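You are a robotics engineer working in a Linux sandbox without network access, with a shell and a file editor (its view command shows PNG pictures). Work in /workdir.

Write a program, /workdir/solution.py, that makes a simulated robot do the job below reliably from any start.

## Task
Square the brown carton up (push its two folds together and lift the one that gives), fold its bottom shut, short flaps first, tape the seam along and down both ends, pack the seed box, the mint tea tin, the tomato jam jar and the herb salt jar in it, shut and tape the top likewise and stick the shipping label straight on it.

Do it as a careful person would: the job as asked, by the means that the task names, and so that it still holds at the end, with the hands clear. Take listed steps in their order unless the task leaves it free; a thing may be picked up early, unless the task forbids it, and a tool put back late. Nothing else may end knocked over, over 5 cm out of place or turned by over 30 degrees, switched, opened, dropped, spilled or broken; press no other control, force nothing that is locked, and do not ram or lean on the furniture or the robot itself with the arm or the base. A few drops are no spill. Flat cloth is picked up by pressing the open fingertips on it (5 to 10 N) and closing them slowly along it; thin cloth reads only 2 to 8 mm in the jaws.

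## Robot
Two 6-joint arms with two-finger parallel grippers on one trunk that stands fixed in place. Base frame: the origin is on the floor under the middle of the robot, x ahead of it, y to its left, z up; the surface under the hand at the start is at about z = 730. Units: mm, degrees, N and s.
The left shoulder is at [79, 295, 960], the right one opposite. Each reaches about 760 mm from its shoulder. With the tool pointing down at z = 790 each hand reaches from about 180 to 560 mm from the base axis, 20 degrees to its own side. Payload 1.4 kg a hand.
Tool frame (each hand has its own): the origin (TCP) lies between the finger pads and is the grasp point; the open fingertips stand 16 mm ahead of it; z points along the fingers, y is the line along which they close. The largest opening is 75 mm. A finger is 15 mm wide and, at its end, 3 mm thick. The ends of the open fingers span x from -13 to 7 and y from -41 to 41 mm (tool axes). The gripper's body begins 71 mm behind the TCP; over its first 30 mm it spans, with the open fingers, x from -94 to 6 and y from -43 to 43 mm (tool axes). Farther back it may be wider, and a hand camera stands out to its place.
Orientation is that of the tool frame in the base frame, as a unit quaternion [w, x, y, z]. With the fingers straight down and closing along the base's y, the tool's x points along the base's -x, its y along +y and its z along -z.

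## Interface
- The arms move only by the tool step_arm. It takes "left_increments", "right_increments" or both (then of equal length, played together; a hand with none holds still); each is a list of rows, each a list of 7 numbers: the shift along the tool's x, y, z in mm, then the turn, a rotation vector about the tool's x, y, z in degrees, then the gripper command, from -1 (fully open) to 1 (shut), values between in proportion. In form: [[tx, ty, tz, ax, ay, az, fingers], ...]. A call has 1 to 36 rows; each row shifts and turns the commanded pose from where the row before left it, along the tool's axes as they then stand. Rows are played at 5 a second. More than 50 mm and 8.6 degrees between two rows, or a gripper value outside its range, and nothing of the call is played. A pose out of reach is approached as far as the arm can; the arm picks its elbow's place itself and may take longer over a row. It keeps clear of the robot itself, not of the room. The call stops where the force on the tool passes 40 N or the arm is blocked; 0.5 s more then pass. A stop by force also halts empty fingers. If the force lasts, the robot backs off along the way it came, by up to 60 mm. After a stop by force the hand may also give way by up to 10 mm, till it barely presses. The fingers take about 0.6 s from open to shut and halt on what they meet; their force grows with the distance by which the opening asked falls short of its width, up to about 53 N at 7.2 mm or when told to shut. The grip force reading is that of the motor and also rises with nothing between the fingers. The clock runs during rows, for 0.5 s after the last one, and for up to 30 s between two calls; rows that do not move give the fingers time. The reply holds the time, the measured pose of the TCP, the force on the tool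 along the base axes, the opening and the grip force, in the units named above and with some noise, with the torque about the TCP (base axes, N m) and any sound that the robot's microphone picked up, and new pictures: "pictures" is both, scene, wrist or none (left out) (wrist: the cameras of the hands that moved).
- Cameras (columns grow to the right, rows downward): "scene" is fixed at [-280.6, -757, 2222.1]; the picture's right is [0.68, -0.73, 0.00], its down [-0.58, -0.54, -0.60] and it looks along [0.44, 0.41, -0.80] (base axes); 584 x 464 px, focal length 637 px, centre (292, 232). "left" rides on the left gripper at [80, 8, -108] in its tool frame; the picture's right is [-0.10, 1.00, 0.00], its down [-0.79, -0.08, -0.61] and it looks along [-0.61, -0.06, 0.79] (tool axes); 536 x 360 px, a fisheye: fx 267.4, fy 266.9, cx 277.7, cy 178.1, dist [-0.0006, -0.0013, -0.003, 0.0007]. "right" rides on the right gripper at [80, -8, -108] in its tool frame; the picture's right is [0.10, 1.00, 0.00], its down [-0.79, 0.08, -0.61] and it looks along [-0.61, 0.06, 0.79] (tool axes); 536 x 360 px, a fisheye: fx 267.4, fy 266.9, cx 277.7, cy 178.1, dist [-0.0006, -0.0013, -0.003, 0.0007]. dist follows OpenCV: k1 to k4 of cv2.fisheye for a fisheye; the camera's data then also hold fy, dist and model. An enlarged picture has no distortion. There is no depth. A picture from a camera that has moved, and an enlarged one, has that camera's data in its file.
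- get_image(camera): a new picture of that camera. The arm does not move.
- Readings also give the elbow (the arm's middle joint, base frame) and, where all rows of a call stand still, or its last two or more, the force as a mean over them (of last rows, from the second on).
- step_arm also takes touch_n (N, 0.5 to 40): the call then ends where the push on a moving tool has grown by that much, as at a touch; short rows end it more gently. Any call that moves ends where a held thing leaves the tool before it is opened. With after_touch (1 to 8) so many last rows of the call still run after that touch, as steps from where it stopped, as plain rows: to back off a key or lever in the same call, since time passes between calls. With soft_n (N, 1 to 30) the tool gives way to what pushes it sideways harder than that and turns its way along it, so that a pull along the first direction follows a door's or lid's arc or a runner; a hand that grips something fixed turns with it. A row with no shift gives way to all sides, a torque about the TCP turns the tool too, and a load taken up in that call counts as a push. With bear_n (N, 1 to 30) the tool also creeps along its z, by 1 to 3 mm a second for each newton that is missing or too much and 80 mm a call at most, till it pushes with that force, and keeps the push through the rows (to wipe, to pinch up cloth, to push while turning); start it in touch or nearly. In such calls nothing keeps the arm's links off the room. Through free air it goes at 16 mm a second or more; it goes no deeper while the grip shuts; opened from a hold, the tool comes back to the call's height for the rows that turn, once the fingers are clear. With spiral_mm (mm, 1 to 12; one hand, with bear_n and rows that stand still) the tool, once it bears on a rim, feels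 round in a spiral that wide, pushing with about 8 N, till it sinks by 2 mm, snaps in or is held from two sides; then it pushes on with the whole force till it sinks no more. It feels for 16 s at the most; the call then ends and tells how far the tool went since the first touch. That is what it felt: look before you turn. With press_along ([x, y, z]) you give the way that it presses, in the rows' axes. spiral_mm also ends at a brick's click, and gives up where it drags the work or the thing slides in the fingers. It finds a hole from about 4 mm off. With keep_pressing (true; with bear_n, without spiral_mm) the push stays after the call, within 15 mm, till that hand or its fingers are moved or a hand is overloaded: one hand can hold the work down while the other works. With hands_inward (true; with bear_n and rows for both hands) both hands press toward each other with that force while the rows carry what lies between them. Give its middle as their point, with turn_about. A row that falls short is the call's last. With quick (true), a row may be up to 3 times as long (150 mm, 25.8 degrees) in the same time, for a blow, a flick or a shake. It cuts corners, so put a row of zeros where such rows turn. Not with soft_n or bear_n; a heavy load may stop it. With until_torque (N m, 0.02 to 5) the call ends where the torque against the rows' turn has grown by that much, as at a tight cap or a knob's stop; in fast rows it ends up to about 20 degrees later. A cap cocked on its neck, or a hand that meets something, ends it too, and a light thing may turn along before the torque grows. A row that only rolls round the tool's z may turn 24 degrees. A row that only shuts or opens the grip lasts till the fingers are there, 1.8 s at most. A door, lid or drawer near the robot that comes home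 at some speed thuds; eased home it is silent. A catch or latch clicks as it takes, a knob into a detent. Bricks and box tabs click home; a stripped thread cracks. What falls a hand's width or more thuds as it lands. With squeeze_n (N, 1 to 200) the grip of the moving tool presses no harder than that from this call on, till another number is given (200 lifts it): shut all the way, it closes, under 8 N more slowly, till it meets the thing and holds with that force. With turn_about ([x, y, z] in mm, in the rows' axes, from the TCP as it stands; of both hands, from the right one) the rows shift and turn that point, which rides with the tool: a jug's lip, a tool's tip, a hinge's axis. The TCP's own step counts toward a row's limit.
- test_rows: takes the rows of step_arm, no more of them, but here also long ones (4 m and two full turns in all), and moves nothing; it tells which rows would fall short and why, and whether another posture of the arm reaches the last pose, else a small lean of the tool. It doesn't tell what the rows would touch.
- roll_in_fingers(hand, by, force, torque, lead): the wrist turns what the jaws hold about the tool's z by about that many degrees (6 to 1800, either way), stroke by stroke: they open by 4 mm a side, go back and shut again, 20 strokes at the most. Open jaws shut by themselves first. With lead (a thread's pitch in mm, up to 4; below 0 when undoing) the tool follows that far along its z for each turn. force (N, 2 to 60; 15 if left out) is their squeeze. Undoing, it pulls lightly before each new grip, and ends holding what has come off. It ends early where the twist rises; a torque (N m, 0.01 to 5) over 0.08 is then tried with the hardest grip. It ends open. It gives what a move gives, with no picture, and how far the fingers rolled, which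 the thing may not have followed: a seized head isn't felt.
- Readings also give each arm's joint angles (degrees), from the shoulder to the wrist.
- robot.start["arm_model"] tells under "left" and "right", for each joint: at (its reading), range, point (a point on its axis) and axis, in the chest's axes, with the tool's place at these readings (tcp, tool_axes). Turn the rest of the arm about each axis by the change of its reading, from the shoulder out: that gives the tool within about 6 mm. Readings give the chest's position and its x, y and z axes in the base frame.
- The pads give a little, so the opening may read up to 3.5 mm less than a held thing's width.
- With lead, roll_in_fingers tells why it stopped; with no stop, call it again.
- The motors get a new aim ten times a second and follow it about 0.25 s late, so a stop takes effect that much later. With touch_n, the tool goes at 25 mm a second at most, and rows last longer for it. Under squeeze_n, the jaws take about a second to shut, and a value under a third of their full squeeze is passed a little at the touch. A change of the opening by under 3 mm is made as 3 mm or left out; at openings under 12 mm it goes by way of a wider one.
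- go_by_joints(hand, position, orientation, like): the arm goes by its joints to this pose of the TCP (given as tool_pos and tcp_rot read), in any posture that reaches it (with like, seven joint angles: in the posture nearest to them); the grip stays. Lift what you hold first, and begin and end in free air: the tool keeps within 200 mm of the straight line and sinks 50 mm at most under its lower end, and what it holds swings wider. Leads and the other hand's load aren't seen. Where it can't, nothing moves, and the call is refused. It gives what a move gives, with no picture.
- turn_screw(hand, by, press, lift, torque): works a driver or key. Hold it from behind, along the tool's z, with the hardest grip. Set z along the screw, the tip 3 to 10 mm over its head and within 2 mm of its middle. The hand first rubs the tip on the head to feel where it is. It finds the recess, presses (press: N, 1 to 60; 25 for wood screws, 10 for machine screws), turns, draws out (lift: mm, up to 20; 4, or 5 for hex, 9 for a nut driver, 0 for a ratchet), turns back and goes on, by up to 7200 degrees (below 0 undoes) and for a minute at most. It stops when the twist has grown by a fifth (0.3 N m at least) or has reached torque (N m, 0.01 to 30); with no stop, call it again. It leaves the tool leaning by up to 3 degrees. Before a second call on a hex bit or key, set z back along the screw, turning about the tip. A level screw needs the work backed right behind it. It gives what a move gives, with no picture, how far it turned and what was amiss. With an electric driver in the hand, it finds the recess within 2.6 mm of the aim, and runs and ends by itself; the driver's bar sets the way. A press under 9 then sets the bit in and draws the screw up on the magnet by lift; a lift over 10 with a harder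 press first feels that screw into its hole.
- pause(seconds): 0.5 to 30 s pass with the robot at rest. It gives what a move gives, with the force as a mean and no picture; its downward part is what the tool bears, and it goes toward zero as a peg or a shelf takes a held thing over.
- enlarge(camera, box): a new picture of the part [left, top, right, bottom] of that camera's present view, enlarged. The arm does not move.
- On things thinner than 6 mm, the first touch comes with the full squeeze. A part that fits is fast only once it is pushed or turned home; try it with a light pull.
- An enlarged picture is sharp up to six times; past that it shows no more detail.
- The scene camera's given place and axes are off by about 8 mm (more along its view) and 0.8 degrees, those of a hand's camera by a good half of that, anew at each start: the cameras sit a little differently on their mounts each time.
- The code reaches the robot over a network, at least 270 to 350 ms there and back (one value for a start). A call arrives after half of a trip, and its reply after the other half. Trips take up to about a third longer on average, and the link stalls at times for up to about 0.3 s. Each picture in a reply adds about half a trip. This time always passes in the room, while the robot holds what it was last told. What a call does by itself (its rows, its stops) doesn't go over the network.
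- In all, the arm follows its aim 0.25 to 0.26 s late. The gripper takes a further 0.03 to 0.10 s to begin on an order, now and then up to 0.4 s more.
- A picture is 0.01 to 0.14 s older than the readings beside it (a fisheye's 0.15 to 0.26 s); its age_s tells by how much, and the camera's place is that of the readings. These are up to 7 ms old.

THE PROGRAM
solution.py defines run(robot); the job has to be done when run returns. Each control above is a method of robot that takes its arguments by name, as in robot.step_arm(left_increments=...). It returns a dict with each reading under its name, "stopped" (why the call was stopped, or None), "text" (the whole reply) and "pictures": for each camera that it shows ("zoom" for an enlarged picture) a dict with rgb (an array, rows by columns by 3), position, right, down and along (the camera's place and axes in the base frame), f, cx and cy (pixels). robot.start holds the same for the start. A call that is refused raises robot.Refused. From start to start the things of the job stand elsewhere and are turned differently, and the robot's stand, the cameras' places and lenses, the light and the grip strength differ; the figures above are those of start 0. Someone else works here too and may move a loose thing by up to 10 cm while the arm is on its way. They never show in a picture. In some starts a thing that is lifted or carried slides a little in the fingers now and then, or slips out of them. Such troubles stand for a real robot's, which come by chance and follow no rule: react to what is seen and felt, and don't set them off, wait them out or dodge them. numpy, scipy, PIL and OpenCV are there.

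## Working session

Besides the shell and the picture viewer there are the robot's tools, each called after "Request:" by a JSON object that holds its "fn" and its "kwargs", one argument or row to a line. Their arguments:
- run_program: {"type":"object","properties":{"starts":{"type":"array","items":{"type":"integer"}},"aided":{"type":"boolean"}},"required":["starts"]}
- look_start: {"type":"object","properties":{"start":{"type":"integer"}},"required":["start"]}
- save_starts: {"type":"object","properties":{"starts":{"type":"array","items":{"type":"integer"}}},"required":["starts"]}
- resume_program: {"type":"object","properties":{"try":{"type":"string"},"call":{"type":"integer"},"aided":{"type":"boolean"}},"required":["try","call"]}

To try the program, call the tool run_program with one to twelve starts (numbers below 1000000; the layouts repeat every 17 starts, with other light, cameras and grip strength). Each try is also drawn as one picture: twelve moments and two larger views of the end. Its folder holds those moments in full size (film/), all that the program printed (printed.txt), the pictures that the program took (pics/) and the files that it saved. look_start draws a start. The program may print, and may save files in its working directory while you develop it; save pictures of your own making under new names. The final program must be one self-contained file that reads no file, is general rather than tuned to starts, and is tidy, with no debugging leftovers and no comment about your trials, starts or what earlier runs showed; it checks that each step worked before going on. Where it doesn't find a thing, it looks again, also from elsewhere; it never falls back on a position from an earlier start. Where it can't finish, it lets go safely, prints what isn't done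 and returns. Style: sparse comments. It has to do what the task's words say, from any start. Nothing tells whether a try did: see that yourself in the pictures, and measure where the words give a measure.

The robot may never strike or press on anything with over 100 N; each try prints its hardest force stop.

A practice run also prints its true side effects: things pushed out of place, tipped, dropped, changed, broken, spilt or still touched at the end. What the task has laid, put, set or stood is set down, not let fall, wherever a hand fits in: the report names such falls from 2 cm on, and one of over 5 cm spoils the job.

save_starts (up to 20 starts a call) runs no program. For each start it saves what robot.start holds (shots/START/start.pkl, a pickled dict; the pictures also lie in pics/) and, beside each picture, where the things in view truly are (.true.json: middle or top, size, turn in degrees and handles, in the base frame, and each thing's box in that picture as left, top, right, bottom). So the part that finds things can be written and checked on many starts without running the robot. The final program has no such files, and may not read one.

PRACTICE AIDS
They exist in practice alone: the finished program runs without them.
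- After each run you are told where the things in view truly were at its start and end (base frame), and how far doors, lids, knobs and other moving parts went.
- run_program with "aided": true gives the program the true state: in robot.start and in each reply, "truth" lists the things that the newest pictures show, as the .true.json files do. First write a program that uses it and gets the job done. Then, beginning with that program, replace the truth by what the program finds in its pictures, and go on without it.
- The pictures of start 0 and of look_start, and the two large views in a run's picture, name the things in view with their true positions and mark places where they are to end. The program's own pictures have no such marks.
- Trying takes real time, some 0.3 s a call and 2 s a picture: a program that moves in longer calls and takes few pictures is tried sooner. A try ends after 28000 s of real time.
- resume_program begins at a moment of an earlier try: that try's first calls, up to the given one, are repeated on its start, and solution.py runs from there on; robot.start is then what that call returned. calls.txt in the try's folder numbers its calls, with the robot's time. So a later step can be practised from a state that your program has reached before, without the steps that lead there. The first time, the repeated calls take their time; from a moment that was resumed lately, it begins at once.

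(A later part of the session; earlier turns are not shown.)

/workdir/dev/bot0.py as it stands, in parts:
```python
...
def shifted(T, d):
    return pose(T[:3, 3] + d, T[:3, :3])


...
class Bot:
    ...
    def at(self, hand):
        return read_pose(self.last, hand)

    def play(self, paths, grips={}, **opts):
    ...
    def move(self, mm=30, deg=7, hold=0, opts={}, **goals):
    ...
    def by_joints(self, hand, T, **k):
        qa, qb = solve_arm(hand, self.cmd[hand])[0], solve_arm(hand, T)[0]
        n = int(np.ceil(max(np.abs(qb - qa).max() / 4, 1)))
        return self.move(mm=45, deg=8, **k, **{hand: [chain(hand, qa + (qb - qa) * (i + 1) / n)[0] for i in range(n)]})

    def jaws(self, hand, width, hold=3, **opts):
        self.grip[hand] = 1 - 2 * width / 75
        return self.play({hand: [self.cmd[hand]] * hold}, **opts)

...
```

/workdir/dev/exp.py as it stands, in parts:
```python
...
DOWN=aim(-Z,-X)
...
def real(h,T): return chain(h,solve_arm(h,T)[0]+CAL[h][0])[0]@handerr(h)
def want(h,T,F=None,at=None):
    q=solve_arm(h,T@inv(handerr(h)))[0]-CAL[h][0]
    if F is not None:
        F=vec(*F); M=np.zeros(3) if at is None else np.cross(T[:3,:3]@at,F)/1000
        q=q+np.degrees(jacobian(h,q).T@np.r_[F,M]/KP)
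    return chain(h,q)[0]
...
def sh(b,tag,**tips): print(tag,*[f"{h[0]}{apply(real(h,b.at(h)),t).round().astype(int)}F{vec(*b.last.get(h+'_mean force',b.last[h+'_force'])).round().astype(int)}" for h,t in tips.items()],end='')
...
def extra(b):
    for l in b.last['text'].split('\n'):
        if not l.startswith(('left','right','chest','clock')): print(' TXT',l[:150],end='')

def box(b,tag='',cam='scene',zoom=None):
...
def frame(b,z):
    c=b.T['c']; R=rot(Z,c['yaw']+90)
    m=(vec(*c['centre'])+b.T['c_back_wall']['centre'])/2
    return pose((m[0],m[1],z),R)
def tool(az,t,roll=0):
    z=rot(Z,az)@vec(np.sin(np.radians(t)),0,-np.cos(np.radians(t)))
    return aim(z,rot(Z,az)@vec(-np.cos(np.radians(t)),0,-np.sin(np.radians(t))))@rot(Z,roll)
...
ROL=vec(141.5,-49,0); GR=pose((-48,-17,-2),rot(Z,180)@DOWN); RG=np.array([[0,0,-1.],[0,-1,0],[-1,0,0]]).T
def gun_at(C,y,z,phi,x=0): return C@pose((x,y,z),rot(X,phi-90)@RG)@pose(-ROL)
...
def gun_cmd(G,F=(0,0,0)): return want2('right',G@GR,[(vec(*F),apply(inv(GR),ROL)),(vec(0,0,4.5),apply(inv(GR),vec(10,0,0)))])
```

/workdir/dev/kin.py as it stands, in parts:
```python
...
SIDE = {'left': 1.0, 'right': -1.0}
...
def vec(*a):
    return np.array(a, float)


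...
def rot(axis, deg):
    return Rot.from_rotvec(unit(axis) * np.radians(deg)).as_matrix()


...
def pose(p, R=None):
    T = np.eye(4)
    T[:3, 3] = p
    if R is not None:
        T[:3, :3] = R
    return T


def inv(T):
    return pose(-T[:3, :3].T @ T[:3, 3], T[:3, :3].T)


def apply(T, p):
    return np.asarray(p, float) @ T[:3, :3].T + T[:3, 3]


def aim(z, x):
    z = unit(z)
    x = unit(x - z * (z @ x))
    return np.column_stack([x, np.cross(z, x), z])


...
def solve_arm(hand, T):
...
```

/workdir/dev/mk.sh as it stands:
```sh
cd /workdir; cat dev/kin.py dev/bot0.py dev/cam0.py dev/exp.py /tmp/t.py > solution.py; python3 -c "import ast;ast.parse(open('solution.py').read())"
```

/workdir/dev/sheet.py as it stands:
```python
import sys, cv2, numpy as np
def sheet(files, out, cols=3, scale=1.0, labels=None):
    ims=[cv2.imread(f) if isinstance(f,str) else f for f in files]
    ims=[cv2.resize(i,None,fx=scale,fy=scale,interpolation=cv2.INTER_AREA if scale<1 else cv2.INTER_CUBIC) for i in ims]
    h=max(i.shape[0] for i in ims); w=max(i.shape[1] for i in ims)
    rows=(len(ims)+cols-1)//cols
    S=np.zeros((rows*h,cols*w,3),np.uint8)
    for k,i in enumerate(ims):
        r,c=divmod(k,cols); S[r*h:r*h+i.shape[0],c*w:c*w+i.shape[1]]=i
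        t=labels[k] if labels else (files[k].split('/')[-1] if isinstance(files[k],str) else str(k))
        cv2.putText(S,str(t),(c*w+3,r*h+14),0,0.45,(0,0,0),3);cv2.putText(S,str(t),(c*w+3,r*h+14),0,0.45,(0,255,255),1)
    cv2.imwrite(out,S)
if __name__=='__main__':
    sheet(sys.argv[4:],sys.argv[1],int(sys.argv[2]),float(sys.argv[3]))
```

Request:
{"fn": "resume_program", "kwargs": {
  "try": "runs/048_start4",
  "call": 127,
  "aided": true
}}

```text
start 4: the program ran to its end; ended at 257 s after 0 calls; force stops 0; side effects: none; picture: runs/049_start4/film.png
truly, at the start (base frame, mm): brown carton middle [410.0, -137.0, 732.0], turned -90.0 degrees; seed box middle [415.0, 60.0, 745.0], turned -82.0 degrees; brown carton inside top [365.0, -137.0, 813.0], turned -90.0 degrees; mint tea tin middle [280.0, 249.0, 762.0], turned 134.0 degrees; tomato jam jar middle [281.0, 71.0, 761.0], turned -89.0 degrees; herb salt jar middle [371.0, 170.0, 759.0], turned 123.0 degrees; shipping label middle [545.0, 128.0, 805.0], turned -90.0 degrees; brown carton left bottom flap middle [323.0, -102.0, 738.0], turned to 0.0 degrees (shut 90.0, open 0.0); brown carton front bottom flap middle [319.0, -137.0, 732.0], turned to 0.0 degrees (shut 90.0, open 0.0); brown carton left wall middle [410.0, -102.0, 738.0], turned to 2.0 degrees (shut 90.0, open 0.0); brown carton back bottom flap middle [319.0, -297.0, 741.0], turned to 0.0 degrees (shut 90.0, open 0.0); brown carton left top flap middle [497.0, -102.0, 738.0], turned to 0.0 degrees (shut 90.0, open 0.0); brown carton back wall middle [410.0, -297.0, 741.0], turned to 178.0 degrees (shut 90.0, open 0.0); brown carton front top flap middle [501.0, -137.0, 732.0], turned to 0.0 degrees (shut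 90.0, open 0.0); brown carton right bottom flap middle [323.0, -332.0, 735.0], turned to -0.0 degrees (shut 90.0, open 0.0); brown carton right wall middle [410.0, -332.0, 735.0], turned to 2.0 degrees (shut 90.0, open 0.0)
truly, at the end (base frame, mm): brown carton middle [333.0, -145.0, 861.0], turned -81.0 degrees; mint tea tin middle [280.0, 249.0, 762.0], turned 134.0 degrees; tomato jam jar middle [281.0, 71.0, 761.0], turned -89.0 degrees; herb salt jar middle [371.0, 170.0, 759.0], turned 123.0 degrees; shipping label middle [545.0, 128.0, 805.0], turned -90.0 degrees; brown carton left wall middle [395.0, -16.0, 861.0], turned to 89.9 degrees (shut 90.0, open 0.0); label feeder middle [571.0, 128.0, 767.0], turned -90.0 degrees; brown carton left top flap middle [395.0, -16.0, 774.0], turned to 0.0 degrees (shut 90.0, open 0.0); brown carton left bottom flap middle [401.0, -56.0, 910.0], turned to 87.3 degrees (shut 90.0, open 0.0); brown carton back bottom flap middle [463.0, -123.0, 937.0], turned to 51.9 degrees (shut 90.0, open 0.0); brown carton back wall middle [494.0, -118.0, 861.0], turned to 90.1 degrees (shut 90.0, open 0.0); brown carton front bottom flap middle [365.0, -140.0, 937.0], turned to 51.9 degrees (shut 90.0, open 0.0); brown carton back top flap middle [493.0, -118.0, 770.0], turned to 1.4 degrees (shut 90.0, open 0.0); brown carton front top flap middle [333.0, -145.0, 770.0], turned to 0.5 degrees (shut 90.0, open 0.0); brown carton right bottom flap middle [426.0, -207.0, 910.0], turned to 87.3 degrees (shut 90.0, open 0.0); wooden tray middle [430.0, 546.0, 747.0], turned -90.0 degrees
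truly, parts that move: brown carton left bottom flap turns from 90 (shut) to 0 (open) degrees: 0 at the start, 0 to 90 on the way, 87.3 at the end; brown carton front bottom flap turns from 90 (shut) to 0 (open) degrees: 0 at the start, 0 to 90.3 on the way, 51.9 at the end; brown carton left wall turns from 90 (shut) to 0 (open) degrees: 2 at the start, 2 to 90.5 on the way, 89.9 at the end; brown carton back bottom flap turns from 90 (shut) to 0 (open) degrees: 0 at the start, 0 to 88.1 on the way, 51.9 at the end; brown carton left top flap turns from 90 (shut) to 0 (open) degrees: 0 at the start, 0 to 0 on the way, 0 at the end; brown carton back wall turns from 90 (shut) to 0 (open) degrees: 178 at the start, 89.5 to 178 on the way, 90.1 at the end; brown carton front top flap turns from 90 (shut) to 0 (open) degrees: 0 at the start, 0 to 3.6 on the way, 0.5 at the end; brown carton right bottom flap turns from 90 (shut) to 0 (open) degrees: -0 at the start, -0 to 90 on the way, 87.3 at the end
resumed 256.7 256.6
dropped
```

View /workdir/runs/049_start4/film.png

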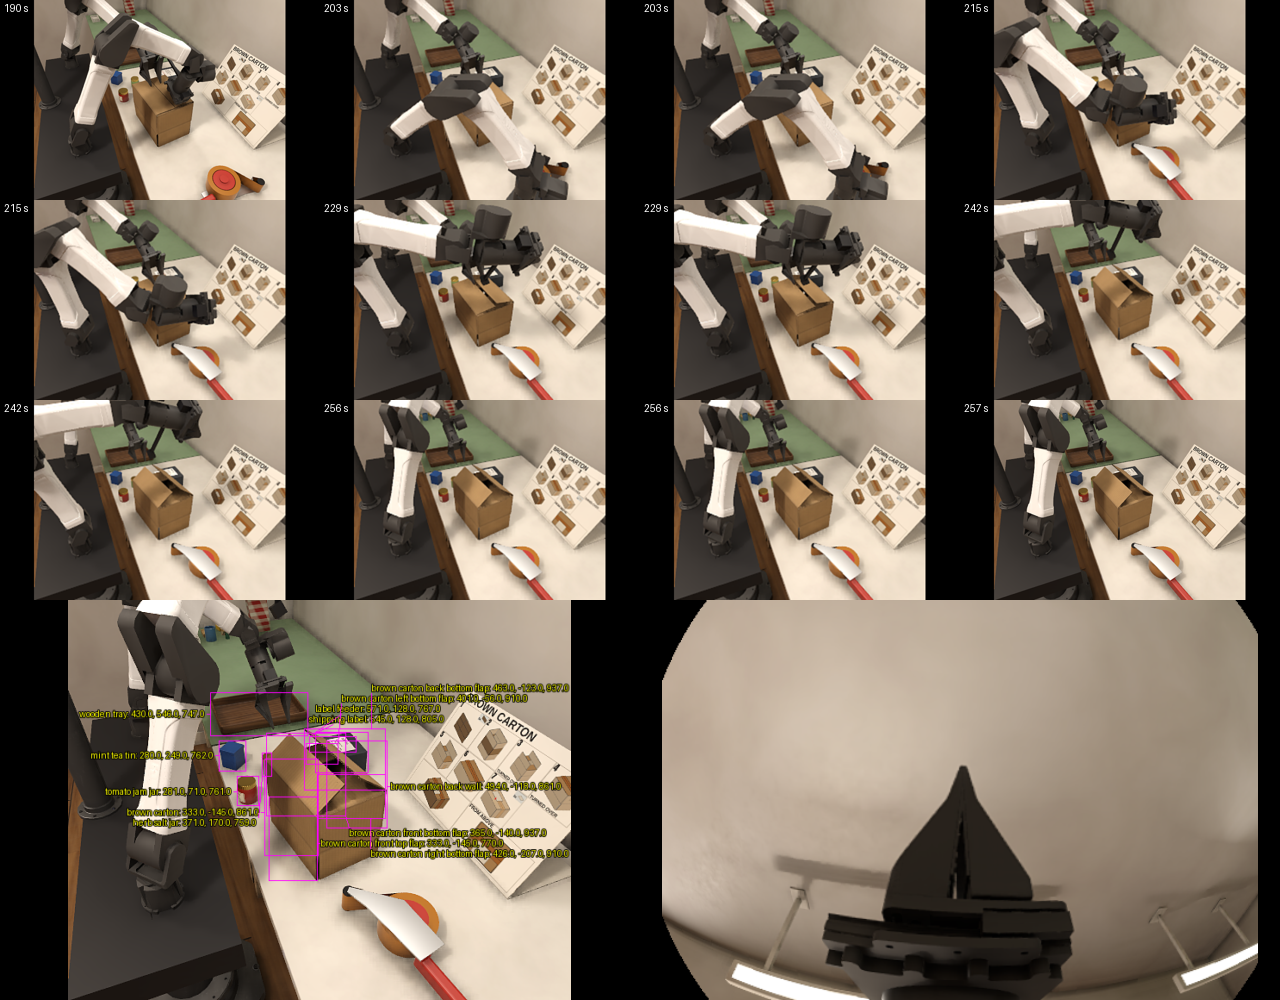

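```bash
cd /workdir; ls runs/049_start4 runs/049_start4/*/ ; tail -30 runs/049_start4/calls.txt; for r in 047 030; do echo $r; tail -n 40 runs/${r}_start4/calls.txt | head -40 | tr '\n' ';'; done; grep -n "" runs/046_start4/calls.txt | sed -n 103,115p | tr '\n' ';'
```

```text
runs/049_start4:
calls.txt
film
film.png
log.pkl
printed.txt
solution.py

runs/049_start4/film/:
00_190s.png
01_203s.png
02_203s.png
03_215s.png
04_215s.png
05_229s.png
06_229s.png
07_242s.png
08_242s.png
09_256s.png
10_256s.png
11_257s.png
98 181.9 s enlarge
99 184.9 s step_arm
100 185.2 s enlarge
101 190.0 s step_arm
102 190.3 s enlarge
103 192.4 s step_arm
104 193.6 s step_arm
105 196.4 s step_arm
106 199.9 s step_arm
107 202.7 s step_arm
108 205.5 s step_arm
109 212.1 s step_arm
110 214.7 s step_arm
111 215.1 s enlarge
112 217.2 s step_arm
113 219.5 s step_arm
114 223.3 s step_arm
115 223.6 s enlarge
116 228.6 s step_arm
117 232.0 s step_arm
118 232.4 s enlarge
119 236.6 s step_arm
120 236.9 s enlarge
121 239.3 s step_arm
122 239.6 s enlarge
123 242.4 s step_arm
124 247.8 s step_arm
125 248.2 s get_image
126 255.6 s step_arm
127 256.6 s step_arm
047
101 190.0 s step_arm;102 190.3 s enlarge;103 192.4 s step_arm;104 194.0 s step_arm;105 196.8 s step_arm;106 199.6 s step_arm;107 203.0 s step_arm;108 203.3 s get_image;109 206.3 s step_arm;110 213.3 s step_arm;111 215.3 s step_arm;112 215.6 s enlarge;113 217.8 s step_arm;114 220.2 s step_arm;115 220.5 s enlarge;116 224.5 s step_arm;117 224.8 s enlarge;118 229.3 s step_arm;119 232.7 s step_arm;120 233.0 s enlarge;121 237.4 s step_arm;122 239.6 s step_arm;123 239.9 s enlarge;124 242.1 s step_arm;125 245.5 s step_arm;126 250.7 s step_arm;127 251.1 s get_image;128 259.2 s step_arm;129 260.5 s step_arm;130 260.8 s get_image;131 264.0 s step_arm;132 264.3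 s get_image;133 269.9 s step_arm;134 270.2 s get_image;135 273.8 s step_arm;136 274.1 s get_image;137 277.1 s step_arm;138 277.4 s get_image;139 281.0 s step_arm;140 281.3 s get_image;030
53 83.3 s step_arm;54 85.5 s step_arm;55 88.0 s step_arm;56 90.6 s step_arm;57 93.8 s step_arm;58 96.2 s step_arm;59 98.0 s step_arm;60 99.4 s step_arm;61 99.7 s get_image;62 107.9 s step_arm;63 110.2 s step_arm;64 113.0 s step_arm;65 115.3 s step_arm;66 116.9 s step_arm;67 121.0 s step_arm;68 122.4 s step_arm;69 125.1 s step_arm;70 125.4 s get_image;71 129.3 s step_arm;72 129.7 s get_image;73 134.1 s step_arm;74 136.1 s step_arm;75 138.6 s step_arm;76 142.8 s step_arm;77 145.7 s step_arm;78 147.3 s step_arm;79 147.6 s enlarge;80 151.6 s step_arm;81 154.2 s step_arm;82 154.6 s get_image;83 158.9 s step_arm;84 159.3 s get_image;85 163.8 s step_arm;86 166.0 s step_arm;87 168.2 s step_arm;88 173.5 s step_arm;89 176.3 s step_arm;90 177.9 s step_arm;91 181.8 s step_arm;92 182.1 s enlarge;103:103 192.4 s step_arm;104:104 194.0 s step_arm;105:105 196.8 s step_arm;106:106 199.6 s step_arm;107:107 203.0 s step_arm;108:108 203.3 s get_image;109:109 206.3 s step_arm;110:110 213.3 s step_arm;111:111 216.0 s step_arm;112:112 216.3 s enlarge;113:113 218.5 s step_arm;114:114 220.9 s step_arm;115:115 221.2 s enlarge;
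```

```bash
cd /workdir
cat > /tmp/t.py <<'EOF'
FROM='045_start4'
def main(b):
    C=pose((402,-167,914.5),rot(Z,7)); rol=apply(inv(GR),ROL); B=[150,60,420,330]
    G0=pose((444,-550,759),rot(Z,5)); T=G0@GR@pose((0,0,0),rot(Z,-22))
    def s(tag,cam='left',zoom=[170,120,400,310]):
        sh(b,tag,right=rol);extra(b);r=b.robot.enlarge(camera=cam,box=zoom) if zoom else b.robot.get_image(camera=cam)
        T={t['name']:t for t in r['truth']}
        print(*[f"{n[13:14]}{n.split()[3][0]}{vec(*t['centre']).astype(int)}{t.get('now',''):.0f}" for n,t in T.items() if n in('brown carton left wall','brown carton back bottom flap') and 'now' in t])
    b.grip['right']=-1
    b.move(left=shifted(b.cmd['left'],vec(0,0,3)),right=shifted(b.cmd['right'],vec(0,-40,10)))
    b.by_joints('right',want('right',shifted(T,vec(0,0,220))))
    b.move(right=[want('right',shifted(T,vec(0,0,40))),want('right',T)],mm=20,hold=2)
    b.play({'right':[b.cmd['right']]*9},grips={'right':[-.6,-.3,-.1,.1,.3,.6,1]});print(b.last['right_width'])
    G=T@inv(GR)
    b.move(right=[gun_cmd(shifted(G,vec(0,0,40))),gun_cmd(shifted(G,vec(20,20,230)))],mm=25)
    b.by_joints('right',gun_cmd(gun_at(C,-230,10,110)))
    if b.last['right_width']<15: print('dropped'); return
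    def go(*P,F=(0,0,0),mm=5,hold=2): b.move(right=[gun_cmd(gun_at(C,*p),C[:3,:3]@F) for p in P],mm=mm,deg=4,hold=hold)
    go((-150,-55,120),mm=15)
    go((-130.5,-55,120),hold=0);go((-130.5,-55,120),F=(0,6,0))
    go((-130.5,-5,115),F=(0,5,0),hold=0,mm=8)
    b.move(right=[gun_cmd(gun_at(C,-118.5-12*np.cos(a),12*np.sin(a),115-a*10),C[:3,:3]@vec(0,5*np.cos(a),-5*np.sin(a))) for a in np.radians([0,20,45,70,90])],mm=4)
    go((-80,12,95),(-30,12,90),F=(0,0,-5),mm=10,hold=0)
    b.move(left=shifted(b.cmd['left'],vec(0,10,45)),right=gun_cmd(gun_at(C,-30,12,90),(0,0,-12)),mm=12)
    b.grip['left']=-1
    b.move(left=want('left',pose((375,215,905),tool(-87,45))))
    go((40,12,80),(112,12,48),F=(0,0,-12),mm=10);s('edge')
    z0=apply(real('right',b.at('right')),rol)[2]
    for y in range(120,175,8):
        go((y,12,45),F=(0,0,-11)); sh(b,y,right=rol); print()
        if apply(real('right',b.at('right')),rol)[2]<z0-7: break
    s('over')
    go((y,-15,45),F=(0,0,-4));s('a')
    go((y-25,-55,42),F=(0,0,-4),mm=4);s('down')
    go((y-32,-55,55));s('55')
    go((y-32,-58,68));s('68')
    go((y-24,-60,78));s('78')
    go((y+5,-55,78));s('away')
EOF
sh dev/mk.sh; python3 dev/dry.py 045_start4 103
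```

```text
 | IK problems: 0
```

Request:
{"fn": "resume_program", "kwargs": {
  "try": "runs/045_start4",
  "call": 103,
  "aided": true
}}

```text
start 4: the program ran to its end; ended at 271 s after 34 calls; force stops 0; side effects: parcel gun is still touched; picture: runs/050_start4/film.png
truly, at the start (base frame, mm): brown carton middle [410.0, -137.0, 732.0], turned -90.0 degrees; seed box middle [415.0, 60.0, 745.0], turned -82.0 degrees; brown carton inside top [365.0, -137.0, 813.0], turned -90.0 degrees; mint tea tin middle [280.0, 249.0, 762.0], turned 134.0 degrees; tomato jam jar middle [281.0, 71.0, 761.0], turned -89.0 degrees; herb salt jar middle [371.0, 170.0, 759.0], turned 123.0 degrees; shipping label middle [545.0, 128.0, 805.0], turned -90.0 degrees; brown carton left bottom flap middle [323.0, -102.0, 738.0], turned to 0.0 degrees (shut 90.0, open 0.0); brown carton front bottom flap middle [319.0, -137.0, 732.0], turned to 0.0 degrees (shut 90.0, open 0.0); brown carton left wall middle [410.0, -102.0, 738.0], turned to 2.0 degrees (shut 90.0, open 0.0); brown carton back bottom flap middle [319.0, -297.0, 741.0], turned to 0.0 degrees (shut 90.0, open 0.0); brown carton left top flap middle [497.0, -102.0, 738.0], turned to 0.0 degrees (shut 90.0, open 0.0); brown carton back wall middle [410.0, -297.0, 741.0], turned to 178.0 degrees (shut 90.0, open 0.0); brown carton front top flap middle [501.0, -137.0, 732.0], turned to 0.0 degrees (shut 90.0, open 0.0); brown carton right bottom flap middle [323.0, -332.0, 735.0], turned to -0.0 degrees (shut 90.0, open 0.0); brown carton right wall middle [410.0, -332.0, 735.0], turned to 2.0 degrees (shut 90.0, open 0.0)
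truly, at the end (base frame, mm): brown carton middle [328.0, -223.0, 861.0], turned -83.0 degrees; brown carton inside top [409.0, -213.0, 906.0], turned -83.0 degrees; mint tea tin middle [280.0, 249.0, 762.0], turned 134.0 degrees; tomato jam jar middle [281.0, 71.0, 761.0], turned -89.0 degrees; herb salt jar middle [371.0, 170.0, 759.0], turned 123.0 degrees; shipping label middle [545.0, 128.0, 805.0], turned -90.0 degrees; red tape gun middle [387.0, -34.0, 1008.0], turned -74.0 degrees; brown carton left bottom flap middle [401.0, -137.0, 908.0], turned to 89.8 degrees (shut 90.0, open 0.0); brown carton left wall middle [395.0, -97.0, 861.0], turned to 90.5 degrees (shut 90.0, open 0.0); brown carton back bottom flap middle [450.0, -207.0, 913.0], turned to 88.2 degrees (shut 90.0, open 0.0); brown carton front bottom flap middle [369.0, -218.0, 912.0], turned to 90.1 degrees (shut 90.0, open 0.0); label feeder middle [571.0, 128.0, 767.0], turned -90.0 degrees; brown carton left top flap middle [395.0, -97.0, 774.0], turned to 0.0 degrees (shut 90.0, open 0.0); brown carton back wall middle [491.0, -202.0, 861.0], turned to 89.5 degrees (shut 90.0, open 0.0); brown carton right bottom flap middle [418.0, -288.0, 908.0], turned to 89.8 degrees (shut 90.0, open 0.0); brown carton front top flap middle [327.0, -223.0, 770.0], turned to -1.0 degrees (shut 90.0, open 0.0)
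truly, parts that move: brown carton left bottom flap turns from 90 (shut) to 0 (open) degrees: 0 at the start, 0 to 90 on the way, 89.8 at the end; brown carton front bottom flap turns from 90 (shut) to 0 (open) degrees: 0 at the start, 0 to 90.3 on the way, 90.1 at the end; brown carton left wall turns from 90 (shut) to 0 (open) degrees: 2 at the start, 2 to 90.5 on the way, 90.5 at the end; brown carton back bottom flap turns from 90 (shut) to 0 (open) degrees: 0 at the start, 0 to 88.2 on the way, 88.2 at the end; brown carton left top flap turns from 90 (shut) to 0 (open) degrees: 0 at the start, 0 to 0 on the way, 0 at the end; brown carton back wall turns from 90 (shut) to 0 (open) degrees: 178 at the start, 89.5 to 178 on the way, 89.5 at the end; brown carton front top flap turns from 90 (shut) to 0 (open) degrees: 0 at the start, -1 to 3.6 on the way, -1 at the end; brown carton right bottom flap turns from 90 (shut) to 0 (open) degrees: -0 at the start, -0 to 90 on the way, 89.8 at the end
resumed 192.4 192.4
21.8
edge r[389 -55 924]F[ 0 -2  7] TXT heard: rip, rip, rip, rip, riplw[388 -51 861]90 bb[ 443 -161  914]88
120 r[387 -47 923]F[ 0 -2  6]
128 r[387 -38 923]F[-1 -3  5]
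136 r[386 -24 921]F[-1 -2  6]
144 r[386  -3 917]F[-2  0  6]
152 r[384  20 911]F[-2  0  4]
over r[384  20 911]F[-2  0  4]lw[383   1 849]90 bb[434 -80 943]88
a r[381  -4 888]F[ 0  1 -3] TXT heard: snaplw[395 -96 861]90 bb[ 450 -206  913]88
down r[382 -30 848]F[ 0  0 -3]lw[395 -96 861]90 bb[ 450 -206  913]88
55 r[387 -49 860]F[ 1  3 -5]lw[395 -96 861]90 bb[ 450 -206  913]88
68 r[387 -49 857]F[ 1  3 -4]lw[395 -96 861]90 bb[ 450 -206  913]88
78 r[386 -40 854]F[ 1  3 -4]lw[395 -97 861]90 bb[ 450 -207  913]88
away r[381 -12 858]F[-1 -2 -5]lw[395 -97 861]90 bb[ 450 -207  913]88
```

```bash
cd /workdir; python3 dev/sheet.py dev/v/a.png 4 0.7 $(ls runs/050_start4/pics/*zoom.png | tail -8); grep -h "heard" -r runs/050_start4/printed.txt | head
```

```text
edge r[389 -55 924]F[ 0 -2  7] TXT heard: rip, rip, rip, rip, riplw[388 -51 861]90 bb[ 443 -161  914]88
a r[381  -4 888]F[ 0  1 -3] TXT heard: snaplw[395 -96 861]90 bb[ 450 -206  913]88
```

View /workdir/dev/v/a.png

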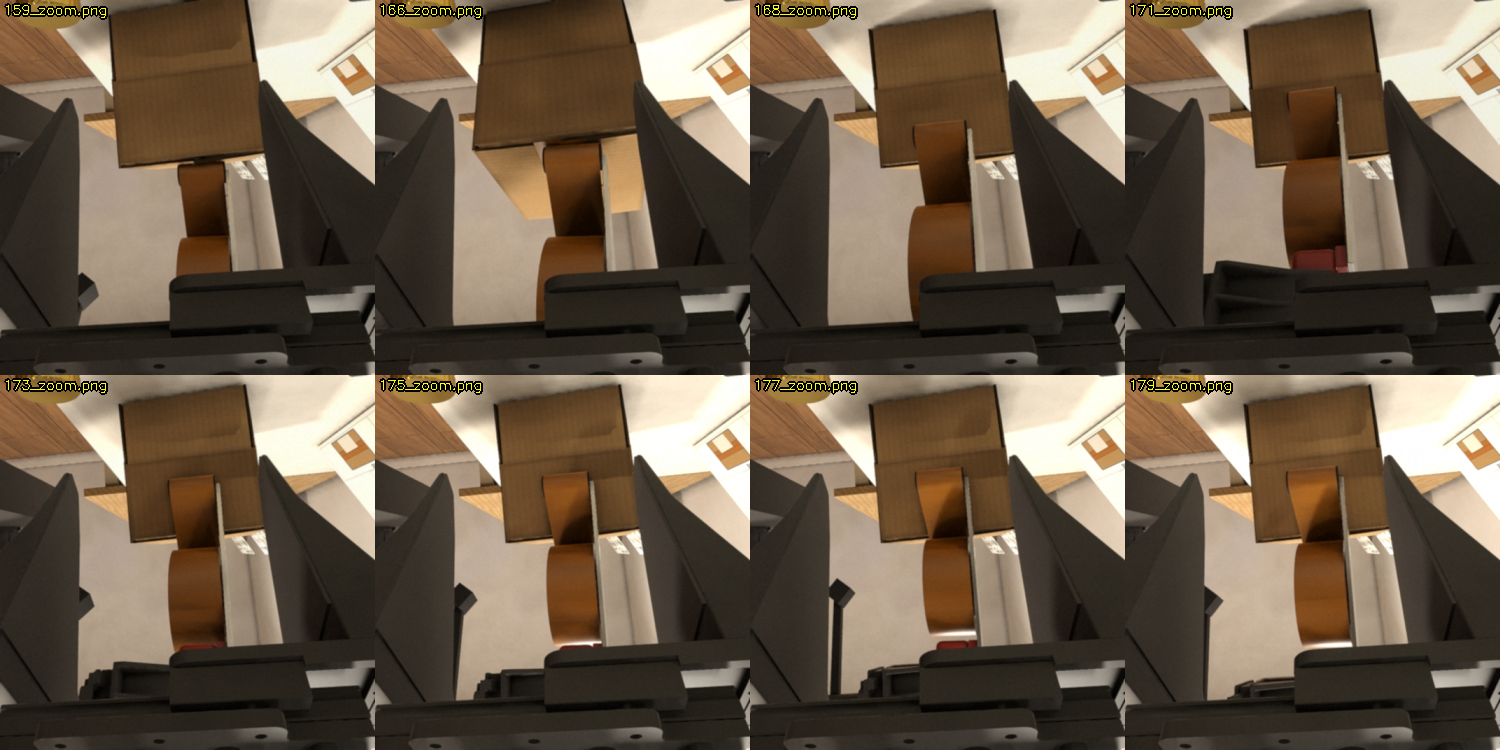

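```bash
cd /workdir
cat dev/lib0.py; cat > /tmp/a.py <<'EOF'
exec(open('/workdir/dev/lib0.py').read())
import json,pickle
for s in range(17):
    T={}
    import glob
    for f in glob.glob(f'/workdir/shots/{s}/pics/*.true.json'):
        d=json.load(open(f)); d=d if isinstance(d,list) else d.get('things',d)
        for t in d: T[t['name']]=t
    o=f"{s:2d} "
    for n in ('brown carton','seed box','mint tea tin','tomato jam jar','herb salt jar','shipping label','red tape gun'):
        if n in T:
            c=T[n].get('centre') or T[n].get('middle'); o+=f"{n.split()[-2][:4]}({c[0]:.0f},{c[1]:.0f},{T[n]['yaw']:.0f})"
            if n not in('brown carton','red tape gun'): o+=f"L{np.hypot(c[0]-60,c[1]-300):.0f}R{np.hypot(c[0]-60,c[1]+300):.0f}"
            o+=' '
    print(o,[n for n in T if not any(k in n for k in('carton','seed','mint','tomato','herb','label','gun'))])
EOF
python3 /tmp/a.py
```

```text
import pickle, sys, json, glob, os
sys.path.insert(0,'/workdir/dev')
for f in ('kin','bot0','cam0'): exec(open(f'/workdir/dev/{f}.py').read())
from sheet import sheet
np.set_printoptions(precision=1,suppress=True,linewidth=150)
def grid(im,xs,ys,step=20):
    im=np.ascontiguousarray(im[:,:,::-1]); ov=im.copy()
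    for v in range(-1000,1000,step):
        if min(xs)<=v<=max(xs):
            i=int(np.argmin(abs(xs-v))); cv2.line(ov,(i,0),(i,len(ys)),(255,0,0),1); cv2.putText(im,str(v),(i+1,len(ys)-4),0,0.35,(0,0,0),1)
        if min(ys)<=v<=max(ys):
            i=int(np.argmin(abs(ys-v))); cv2.line(ov,(0,i),(len(xs),i),(255,0,0),1); cv2.putText(im,str(v),(1,i-2),0,0.35,(0,0,0),1)
    return cv2.addWeighted(im,0.75,ov,0.25,0)
 0 brow(470,-60,-80) seed(288,249,-76)L234R594 tea(390,373,-130)L338R750 jam(469,135,-78)L441R597 salt(366,252,-85)L310R631 ship(591,244,-64)L534R760  []
 1 brow(439,-191,-70) seed(426,6,131)L469R477 tea(296,235,-89)L245R585 jam(303,24,-46)L368R405 salt(394,164,-74)L361R572 ship(597,36,-114)L598R633  ['wooden tray']
 2 brow(514,-158,-96) seed(716,-10,98)L726R717 tea(402,155,0)L371R569 jam(510,41,177)L519R565 salt(521,170,111)L479R658 ship(698,141,-116)L658R776  ['wooden tray']
 3 brow(360,-37,-90) seed(362,190,49)L321R576 tea(224,257,-140)L170R581 jam(217,124,69)L236R452 salt(380,317,9)L320R695 ship(495,228,-90)L441R684  []
 4 brow(410,-137,-90) seed(415,60,-82)L429R506 tea(280,249,134)L226R591 jam(281,71,-89)L318R432 salt(371,170,123)L337R564 ship(545,128,-90)L515R647  []
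 5 seed(560,273,175)L501R760 tea(405,245,32)L349R645 jam(416,142,-158)L389R568 salt(670,65,-66)L654R711 ship(645,178,-90)L598R755  []
 6 brow(468,-92,-74) seed(647,27,126)L647R672 tea(450,219,-144)L398R649 jam(411,108,-159)L400R538 salt(570,338,-17)L511R817 ship(651,180,-92)L603R761  []
 7 brow(407,-204,-77) seed(447,42,57)L465R516 tea(447,166,-138)L410R606 jam(321,18,130)L384R411 salt(357,138,-34)L338R529 ship(596,52,-82)L591R641  ['wooden tray']
 8 seed(498,88,154)L487R585 tea(384,212,-20)L336R606 jam(361,18,155)L412R438 salt(469,184,-72)L425R634 ship(595,128,-90)L562R685  []
 9 brow(453,-174,-88) seed(477,38,156)L492R537 tea(445,260,140)L387R680 jam(415,132,26)L393R559 salt(563,115,98)L536R652 ship(659,65,-98)L643R701  []
10 brow(360,-237,-90) seed(383,-24,-135)L457R425 tea(226,143,56)L228R473 jam(228,-81,12)L416R276 salt(342,90,73)L352R481 ship(495,28,-90)L513R545  ['wooden tray']
11 brow(510,-87,-90) seed(680,35,98)L674R705 tea(482,286,114)L422R722 jam(384,95,-162)L383R511 salt(561,230,112)L506R729 ship(645,178,-90)L598R755  ['wooden tray']
12 brow(460,-37,-90) seed(465,325,-44)L406R745 tea(558,115,-152)L531R648 jam(316,176,70)L284R540 salt(370,278,-84)L311R656 ship(595,228,-90)L540R752  []
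13 brow(255,-105,-61) seed(259,257,-159)L204R591 tea(321,99,-31)L329R477 jam(213,96,-127)L255R425 salt(389,279,81)L330R666 ship(452,114,-80)L434R570  []
14 brow(336,-209,-87) seed(361,-15,95)L436R415 tea(433,245,111)L377R660 jam(306,180,-75)L274R539 salt(379,111,-87)L371R520 ship(526,102,-70)L506R615  []
15 brow(397,-143,-57) seed(391,76,82)L400R501 tea(397,258,37)L340R652 jam(311,126,-21)L305R494 salt(379,349,39)L323R723 ship(582,162,-95)L540R697  []
16 brow(335,-155,-100) seed(397,40,-79)L426R479 tea(289,199,-176)L250R549 jam(238,22,-75)L330R368 salt(362,141,8)L341R534 ship(506,190,-104)L459R663  []
```

```bash
cd /workdir
cat > /tmp/a.py <<'EOF'
exec(open('/workdir/dev/lib0.py').read())
def tool(az,t,roll=0):
    z=rot(Z,az)@vec(np.sin(np.radians(t)),0,-np.cos(np.radians(t)))
    return aim(z,rot(Z,az)@vec(-np.cos(np.radians(t)),0,-np.sin(np.radians(t))))@rot(Z,roll)
def tipat(p,R,tip): return pose(vec(*p)-R@tip,R)
print('flip')
for cx,cy,yaw in((400,-167,5),(400,-60,5),(440,-167,5),(440,-100,15)):
  for t in (55,):
    for h in SIDE:
        s=SIDE[h]; o=[]
        for psi in range(-100,31,10):
            R=rot(Z,yaw)@rot(Y,psi)@rot(X,-s*t)@aim(-Z,s*Y)
            o.append(min(solve_arm(h,tipat(vec(cx,cy,z)+rot(Z,yaw)@vec(0,s*118,0),R,vec(-8,0,16)))[1] for z in (820,890)))
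        print(cx,cy,yaw,t,h[0],np.round(o).astype(int))
print('stop')
for az in(-60,-75,-90):
  for roll in(-90,90):
    print(az,roll,[np.round(solve_arm('left',tipat((cx,cy+122,828),tool(az,62,roll),vec(0,0,16)))[1]) for cx,cy in((400,-167),(400,-60),(440,-200))])
ROL=vec(141.5,-49,0); DOWN=aim(-Z,-X);GR=pose((-48,-17,-2),rot(Z,180)@DOWN); RG=np.array([[0,0,-1.],[0,-1,0],[-1,0,0]]).T
def gun_at(C,y,z,phi,x=0): return C@pose((x,y,z),rot(X,phi-90)@RG)@pose(-ROL)
print('far wall')
for cx,cy,yaw,z in((400,-167,5,914),(400,-167,5,838),(400,-60,5,914),(400,-60,5,838),(440,-167,5,914),(440,-60,10,838),(440,-167,-5,914)):
    C=pose((cx,cy,z),rot(Z,yaw))
    print(cx,cy,yaw,z,[int(min(solve_arm('right',gun_at(C,130,zz,p)@GR)[1] for zz in(0,-75))) for p in (20,25,30,35,40,50,60,80)],[int(min(solve_arm('right',gun_at(C,-135,zz,p)@GR)[1] for zz in(12,-65))) for p in (110,120,130)])
EOF
python3 /tmp/a.py
```

```text
flip
400 -167 5 55 l [-32 -24 -14  -2  10  23  36  41  46  52  49  43  37  31]
400 -167 5 55 r [-102  -34  -42  -42  -38  -33  -27  -22  -17  -12   -8   -7  -16  -27]
400 -60 5 55 l [-52 -45 -34 -20  -3  14  22  27  33  41  40  36  32  28]
400 -60 5 55 r [-58 -43 -23   2  19  17  16  16  16  17  18  14   2 -10]
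440 -167 5 55 l [-26 -18  -8   4  16  28  41  49  55  53  47  41  36  30]
440 -167 5 55 r [-73 -25 -13 -25 -26 -25 -21 -18 -14  -9  -5 -13 -26 -45]
440 -100 15 55 l [-39 -31 -21  -9   5  18  29  33  38  43  49  44  38  32]
440 -100 15 55 r [-59 -18  -4 -17 -21 -21 -18 -15 -12  -8  -7 -22 -40 -45]
stop
-60 -90 [np.float64(42.0), np.float64(34.0), np.float64(42.0)]
-60 90 [np.float64(21.0), np.float64(12.0), np.float64(21.0)]
-75 -90 [np.float64(47.0), np.float64(36.0), np.float64(49.0)]
-75 90 [np.float64(9.0), np.float64(-6.0), np.float64(9.0)]
-90 -90 [np.float64(35.0), np.float64(28.0), np.float64(36.0)]
-90 90 [np.float64(-9.0), np.float64(-33.0), np.float64(-8.0)]
far wall
400 -167 5 914 [20, 21, 21, 22, 23, 25, 28, 35] [19, 21, 16]
400 -167 5 838 [20, 20, 20, 20, 20, 19, 19, 16] [4, -1, -6]
400 -60 5 914 [12, 15, 18, 18, 19, 20, 22, 27] [13, 11, 11]
400 -60 5 838 [10, 16, 18, 18, 19, 20, 22, 26] [1, -9, -19]
440 -167 5 914 [25, 25, 26, 27, 28, 30, 33, 38] [26, 26, 19]
440 -60 10 838 [17, 23, 25, 25, 26, 28, 30, 26] [6, 0, -5]
440 -167 -5 914 [19, 20, 20, 21, 22, 23, 25, 31] [16, 16, 15]
```

```bash
cd /workdir; cat > /tmp/a.py <<'EOF'
exec(open('/workdir/dev/lib0.py').read())
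def tipat(p,R,tip): return pose(vec(*p)-R@tip,R)
for cx,cy,yaw in((400,-167,5),(400,-60,5),(440,-220,5)):
    for h in SIDE:
      for rho,ts in ((0,(54,)),(90,(35,50)),(-90,(35,50)),(180,(42,55))):
        for t in ts:
            s=SIDE[h]; o=[]
            for psi in range(-110,41,10):
                R=rot(Z,yaw)@rot(Y,psi)@rot(X,-s*t)@aim(-Z,s*Y)@rot(Z,rho)
                o.append(min(solve_arm(h,tipat(vec(cx,cy,z)+rot(Z,yaw)@vec(0,s*118,0),R,vec(0,0,16)))[1] for z in (820,880)))
            w=[min(o[i:i+10]) for i in range(7)]; i=int(np.argmax(w))
            if w[i]>-15: print(cx,cy,h[0],'rho',rho,'t',t,'psi0',-110+10*i,int(w[i]))
EOF
python3 /tmp/a.py
```

```text
400 -167 l rho 0 t 54 psi0 -50 25
400 -167 l rho -90 t 35 psi0 -70 19
400 -167 l rho -90 t 50 psi0 -50 27
400 -167 r rho 90 t 35 psi0 -80 0
400 -167 r rho 90 t 50 psi0 -80 -4
400 -167 r rho 180 t 42 psi0 -80 5
400 -167 r rho 180 t 55 psi0 -80 -1
400 -60 l rho 0 t 54 psi0 -50 16
400 -60 l rho -90 t 35 psi0 -60 13
400 -60 l rho -90 t 50 psi0 -50 18
400 -60 l rho 180 t 42 psi0 -60 1
400 -60 l rho 180 t 55 psi0 -60 -1
400 -60 r rho 0 t 54 psi0 -70 -1
400 -60 r rho 90 t 35 psi0 -70 0
400 -60 r rho 90 t 50 psi0 -70 1
400 -60 r rho 180 t 42 psi0 -70 7
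400 -60 r rho 180 t 55 psi0 -70 8
440 -220 l rho 0 t 54 psi0 -60 23
440 -220 l rho -90 t 35 psi0 -80 10
440 -220 l rho -90 t 50 psi0 -70 20
440 -220 r rho 90 t 50 psi0 -90 -14
440 -220 r rho 180 t 42 psi0 -90 -9
```

```bash
cd /workdir; cat >> dev/exp.py <<'EOF'
def hand_pts(w):
    P=[(x,s*y,z) for s in(1,-1) for x,y,z in((7,w/2+8,-10),(-29,w/2+8,-10),(7,w/2+23,-50),(-50,w/2+16,-35),(-95,w/2+23,-57),(6,43,-65),(-94,43,-65),(-94,43,-88),(98,19,-109),(98,19,-131))]
    return np.array(P+[(-44+32*np.cos(a),32*np.sin(a),-190) for a in np.arange(8)*np.pi/4],float)
EOF
cat > /tmp/a.py <<'EOF'
exec(open('/workdir/dev/lib0.py').read()); exec(open('/workdir/dev/exp.py').read())
H=hand_pts(0)-vec(0,0,16)
for h,opts in(('left',[(-70,50),(-80,50),(-75,60)]),('right',[(50,55),(55,60),(60,50),(45,65)])):
  s=SIDE[h]
  for az,t in opts:
    print(h,az,t)
    for name,f in(('ik',lambda R:min(solve_arm(h,tipat((cx,cy+s*118,z),R,vec(0,0,16)))[1] for cx,cy in((330,-167),(400,-167),(400,-80)) for z in(820,935))),('wall',lambda R:(H@R.T)[:,1].__mul__(s).min()),('low',lambda R:(H@R.T)[:,2].min())):
        print('  ',name.ljust(4),' '.join(f"{f(tool(az,t,r)):4.0f}" for r in range(-180,181,20)))
print('       ',' '.join(f"{r:4d}" for r in range(-180,181,20)))
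EOF
python3 /tmp/a.py
```

```text
left -70 50
   ik    -43  -21   -0   21   40   43   45   46   45   44   42   39   31   10  -11  -33  -55  -59  -43
   wall   12   13   13   12   11   12   13    6   -7  -13  -15  -15  -13   -6    7   13   12   11   12
   low   -26  -27  -24  -12    7   10    9    9    5    5    5    9    9   10    7  -12  -24  -27  -26
left -80 50
   ik    -31  -10   11   31   45   46   47   48   48   48   45   38   18   -3  -25  -47  -55  -53  -31
   wall   14   15   13   13   13   14   10    3   -6   -9   -8   -8   -3    7   13   13   13   13   14
   low   -26  -27  -24  -12    7   10    9    9    5    5    5    9    9   10    7  -12  -24  -27  -26
left -75 60
   ik    -41  -20    1   22   38   40   40   40   39   37   34   32   28    8  -13  -35  -57  -61  -41
   wall   16   17   17   16   16   16   17   12    8    6    5    5    6    8   13   17   16   16   16
   low   -46  -49  -46  -32  -10    3    4  -13  -23  -22  -23  -13    4    3  -10  -32  -46  -49  -46
right 50 55
   ik    -20  -42  -59  -61  -52  -28   -4   13   16   20   24   26   28   30   30   28   23    2  -20
   wall    8    9    8  -11  -25  -30  -29  -30  -28  -18    0   10    8    8    3    1    1    8    8
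   low   -36  -38  -35  -23   -2    7    6    0   -9   -9   -9    0    6    7   -2  -23  -35  -38  -36
right 55 60
   ik    -14  -36  -59  -50  -56  -43  -19    4   20   24   27   29   28   28   28   28   28    8  -14
   wall   11   12   11    2  -11  -16  -16  -17  -14   -6    8   12   11   11   12   13   12   11   11
   low   -46  -49  -46  -32  -10    3    4  -13  -23  -22  -23  -13    4    3  -10  -32  -46  -49  -46
right 60 50
   ik     -2  -24  -47  -54  -58  -46  -21    1   22   30   33   36   36   36   37   37   37   19   -2
   wall    9   10   11    7  -11  -21  -24  -23  -24  -20   -8    8   10    9    9    9    9   10    9
   low   -26  -27  -24  -12    7   10    9    9    5    5    5    9    9   10    7  -12  -24  -27  -26
right 45 65
   ik    -33  -55  -52  -56  -42  -18    1    4    8   12   15   18   21   22   22   21   10  -11  -33
   wall    9   10   -1  -18  -27  -28  -28  -27  -21   -7    9    9    9    9    4    4    6    9    9
   low   -55  -59  -56  -42  -19   -5   -6  -26  -37  -36  -37  -26   -6   -5  -19  -42  -56  -59  -55
        -180 -160 -140 -120 -100  -80  -60  -40  -20    0   20   40   60   80  100  120  140  160  180
```

```bash
cd /workdir; cat > /tmp/t.py <<'EOF'
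FROM='045_start4'
def main(b):
    C=pose((402,-167,914.5),rot(Z,7)); rol=apply(inv(GR),ROL); B=[150,60,420,330]; tip=vec(0,0,16)
    G0=pose((444,-550,759),rot(Z,5)); T=G0@GR@pose((0,0,0),rot(Z,-22))
    def s(tag,cam='scene',zoom=B,**k):
        sh(b,tag,**(k or dict(right=rol)));extra(b);r=b.robot.enlarge(camera=cam,box=zoom) if zoom else b.robot.get_image(camera=cam)
        T={t['name']:t for t in r['truth']}; b.T={**getattr(b,'T',{}),**{n.replace('brown carton','c').replace(' flap','').replace(' ','_'):t for n,t in T.items()}}
        print(*[f"{n[13:14]}{vec(*t['centre']).astype(int)}{t.get('tilt','')}" for n,t in T.items() if n in('brown carton left wall','brown carton','brown carton back wall')])
    b.grip['right']=-1
    b.move(left=shifted(b.cmd['left'],vec(0,0,3)),right=shifted(b.cmd['right'],vec(0,-40,10)))
    b.by_joints('right',want('right',shifted(T,vec(0,0,220))))
    b.move(right=[want('right',shifted(T,vec(0,0,40))),want('right',T)],mm=20,hold=2)
    b.play({'right':[b.cmd['right']]*9},grips={'right':[-.6,-.3,-.1,.1,.3,.6,1]});print(b.last['right_width'])
    G=T@inv(GR)
    b.move(right=[gun_cmd(shifted(G,vec(0,0,40))),gun_cmd(shifted(G,vec(20,20,230)))],mm=25)
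    b.by_joints('right',gun_cmd(gun_at(C,-230,10,110)))
    if b.last['right_width']<15: print('dropped'); return
    def go(*P,F=(0,0,0),mm=5,hold=2): b.move(right=[gun_cmd(gun_at(C,*p),C[:3,:3]@F) for p in P],mm=mm,deg=4,hold=hold)
    go((-150,-55,120),mm=15)
    go((-130.5,-55,120),hold=0);go((-130.5,-55,120),F=(0,6,0))
    go((-130.5,-5,115),F=(0,5,0),hold=0,mm=8)
    b.move(right=[gun_cmd(gun_at(C,-118.5-12*np.cos(a),12*np.sin(a),115-a*10),C[:3,:3]@vec(0,5*np.cos(a),-5*np.sin(a))) for a in np.radians([0,20,45,70,90])],mm=4)
    go((-80,12,95),(-30,12,90),F=(0,0,-5),mm=10,hold=0)
    b.move(left=shifted(b.cmd['left'],vec(0,10,45)),right=gun_cmd(gun_at(C,-30,12,90),(0,0,-12)),mm=12)
    b.grip['left']=1
    S=lambda y,z=-85: want('left',tipat(apply(C,(0,y,z)),C[:3,:3]@tool(-85,62,-90),tip))
    b.move(left=[shifted(b.cmd['left'],vec(0,110,0)),S(160,-20),S(150)])
    b.move(left=S(121),mm=8)
    go((40,12,90),(112,12,80),F=(0,0,-10),mm=10);s('edge')
    z0=apply(real('right',b.at('right')),rol)[2]
    for y in range(122,165,7):
        go((y,12,78),F=(0,0,-10)); sh(b,y,right=rol,left=tip); print()
        if apply(real('right',b.at('right')),rol)[2]<z0-6: break
    s('over')
    y=apply(inv(C),apply(real('right',b.at('right')),rol))[1]
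    go((y+2,-4,60),F=(0,0,-4));s('a')
    b.move(left=[S(170,-70),S(290,-20)])
    go((y-3,-10,35),(y-22,-70,35),F=(0,0,-4),mm=5);s('down')
    go((y-26,-70,50),F=(0,0,-4));s('50')
    go((y-26,-70,64),F=(0,0,-4));s('64')
    go((y+25,-50,64),(y+25,40,80),mm=15,hold=0);s('away')
    b.move(right=gun_cmd(gun_at(C,-230,40,110)),left=want('left',pose((375,215,905),tool(-87,45))))
    b.grip['left']=-1; b.move(left=b.cmd['left'],hold=4); s('far','left',[170,120,400,310])
    b.by_joints('right',gun_cmd(shifted(G,vec(20,20,230))))
    b.move(right=[gun_cmd(shifted(G,vec(0,0,30))),gun_cmd(shifted(G,vec(0,0,-1)))],mm=20,hold=2)
    b.jaws('right',60,hold=4)
    b.move(right=want('right',shifted(T,vec(0,0,160))));s('gun',zoom=None)
    C=frame(b,0); b.grip['left']=b.grip['right']=1
    def P(h,x,z,u,out=0,F=0):
        sg=SIDE[h]; R=tool(-80,60,40-125*u) if sg>0 else tool(50,60,25+122*u)
        return want(h,tipat(apply(C,(x,sg*(118.5+4+out),z)),C[:3,:3]@R,tip),C[:3,:3]@vec(0,-sg*F,0),tip)
    def both(*A,mm=12,hold=0): b.move(mm=mm,deg=7,hold=hold,**{h:[P(h,*a) for a in A] for h in SIDE})
    k=dict(left=tip,right=tip)
    b.by_joints('right',P('right',-60,880,0,50)); b.by_joints('left',P('left',-60,880,0,50))
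    both((-60,849,0,15),(-60,849,0,0),hold=1);both((-60,849,0,0,8),hold=2);s('sq',**k)
    both((-45,885,.15,0,8),(-25,915,.35,0,8),(-10,930,.6,0,8),hold=1);s('up',**k)
    both((-10,925,.85,0,8),(-10,900,1,0,8),(-10,872,1,0,8),hold=2);s('dn',**k)
    both((-10,873,1,25));both((-32,830,0,25),mm=20);s('rel',**k)
    both((-32,813,0,15),(-32,813,0,0),hold=1);both((-32,813,0,0,8),hold=2);s('sq',**k)
    both((-20,845,.2,0,8),(0,868,.55,0,8),hold=1);s('up',**k)
    both((0,862,.85,0,8),(0,845,1,0,8),(0,822,1,0,8),hold=2);s('dn',**k)
    both((0,825,1,25),(0,900,1,60));box(b)
EOF
sh dev/mk.sh; python3 dev/dry.py 045_start4 103
```

```text
 | IK problems: 0
```

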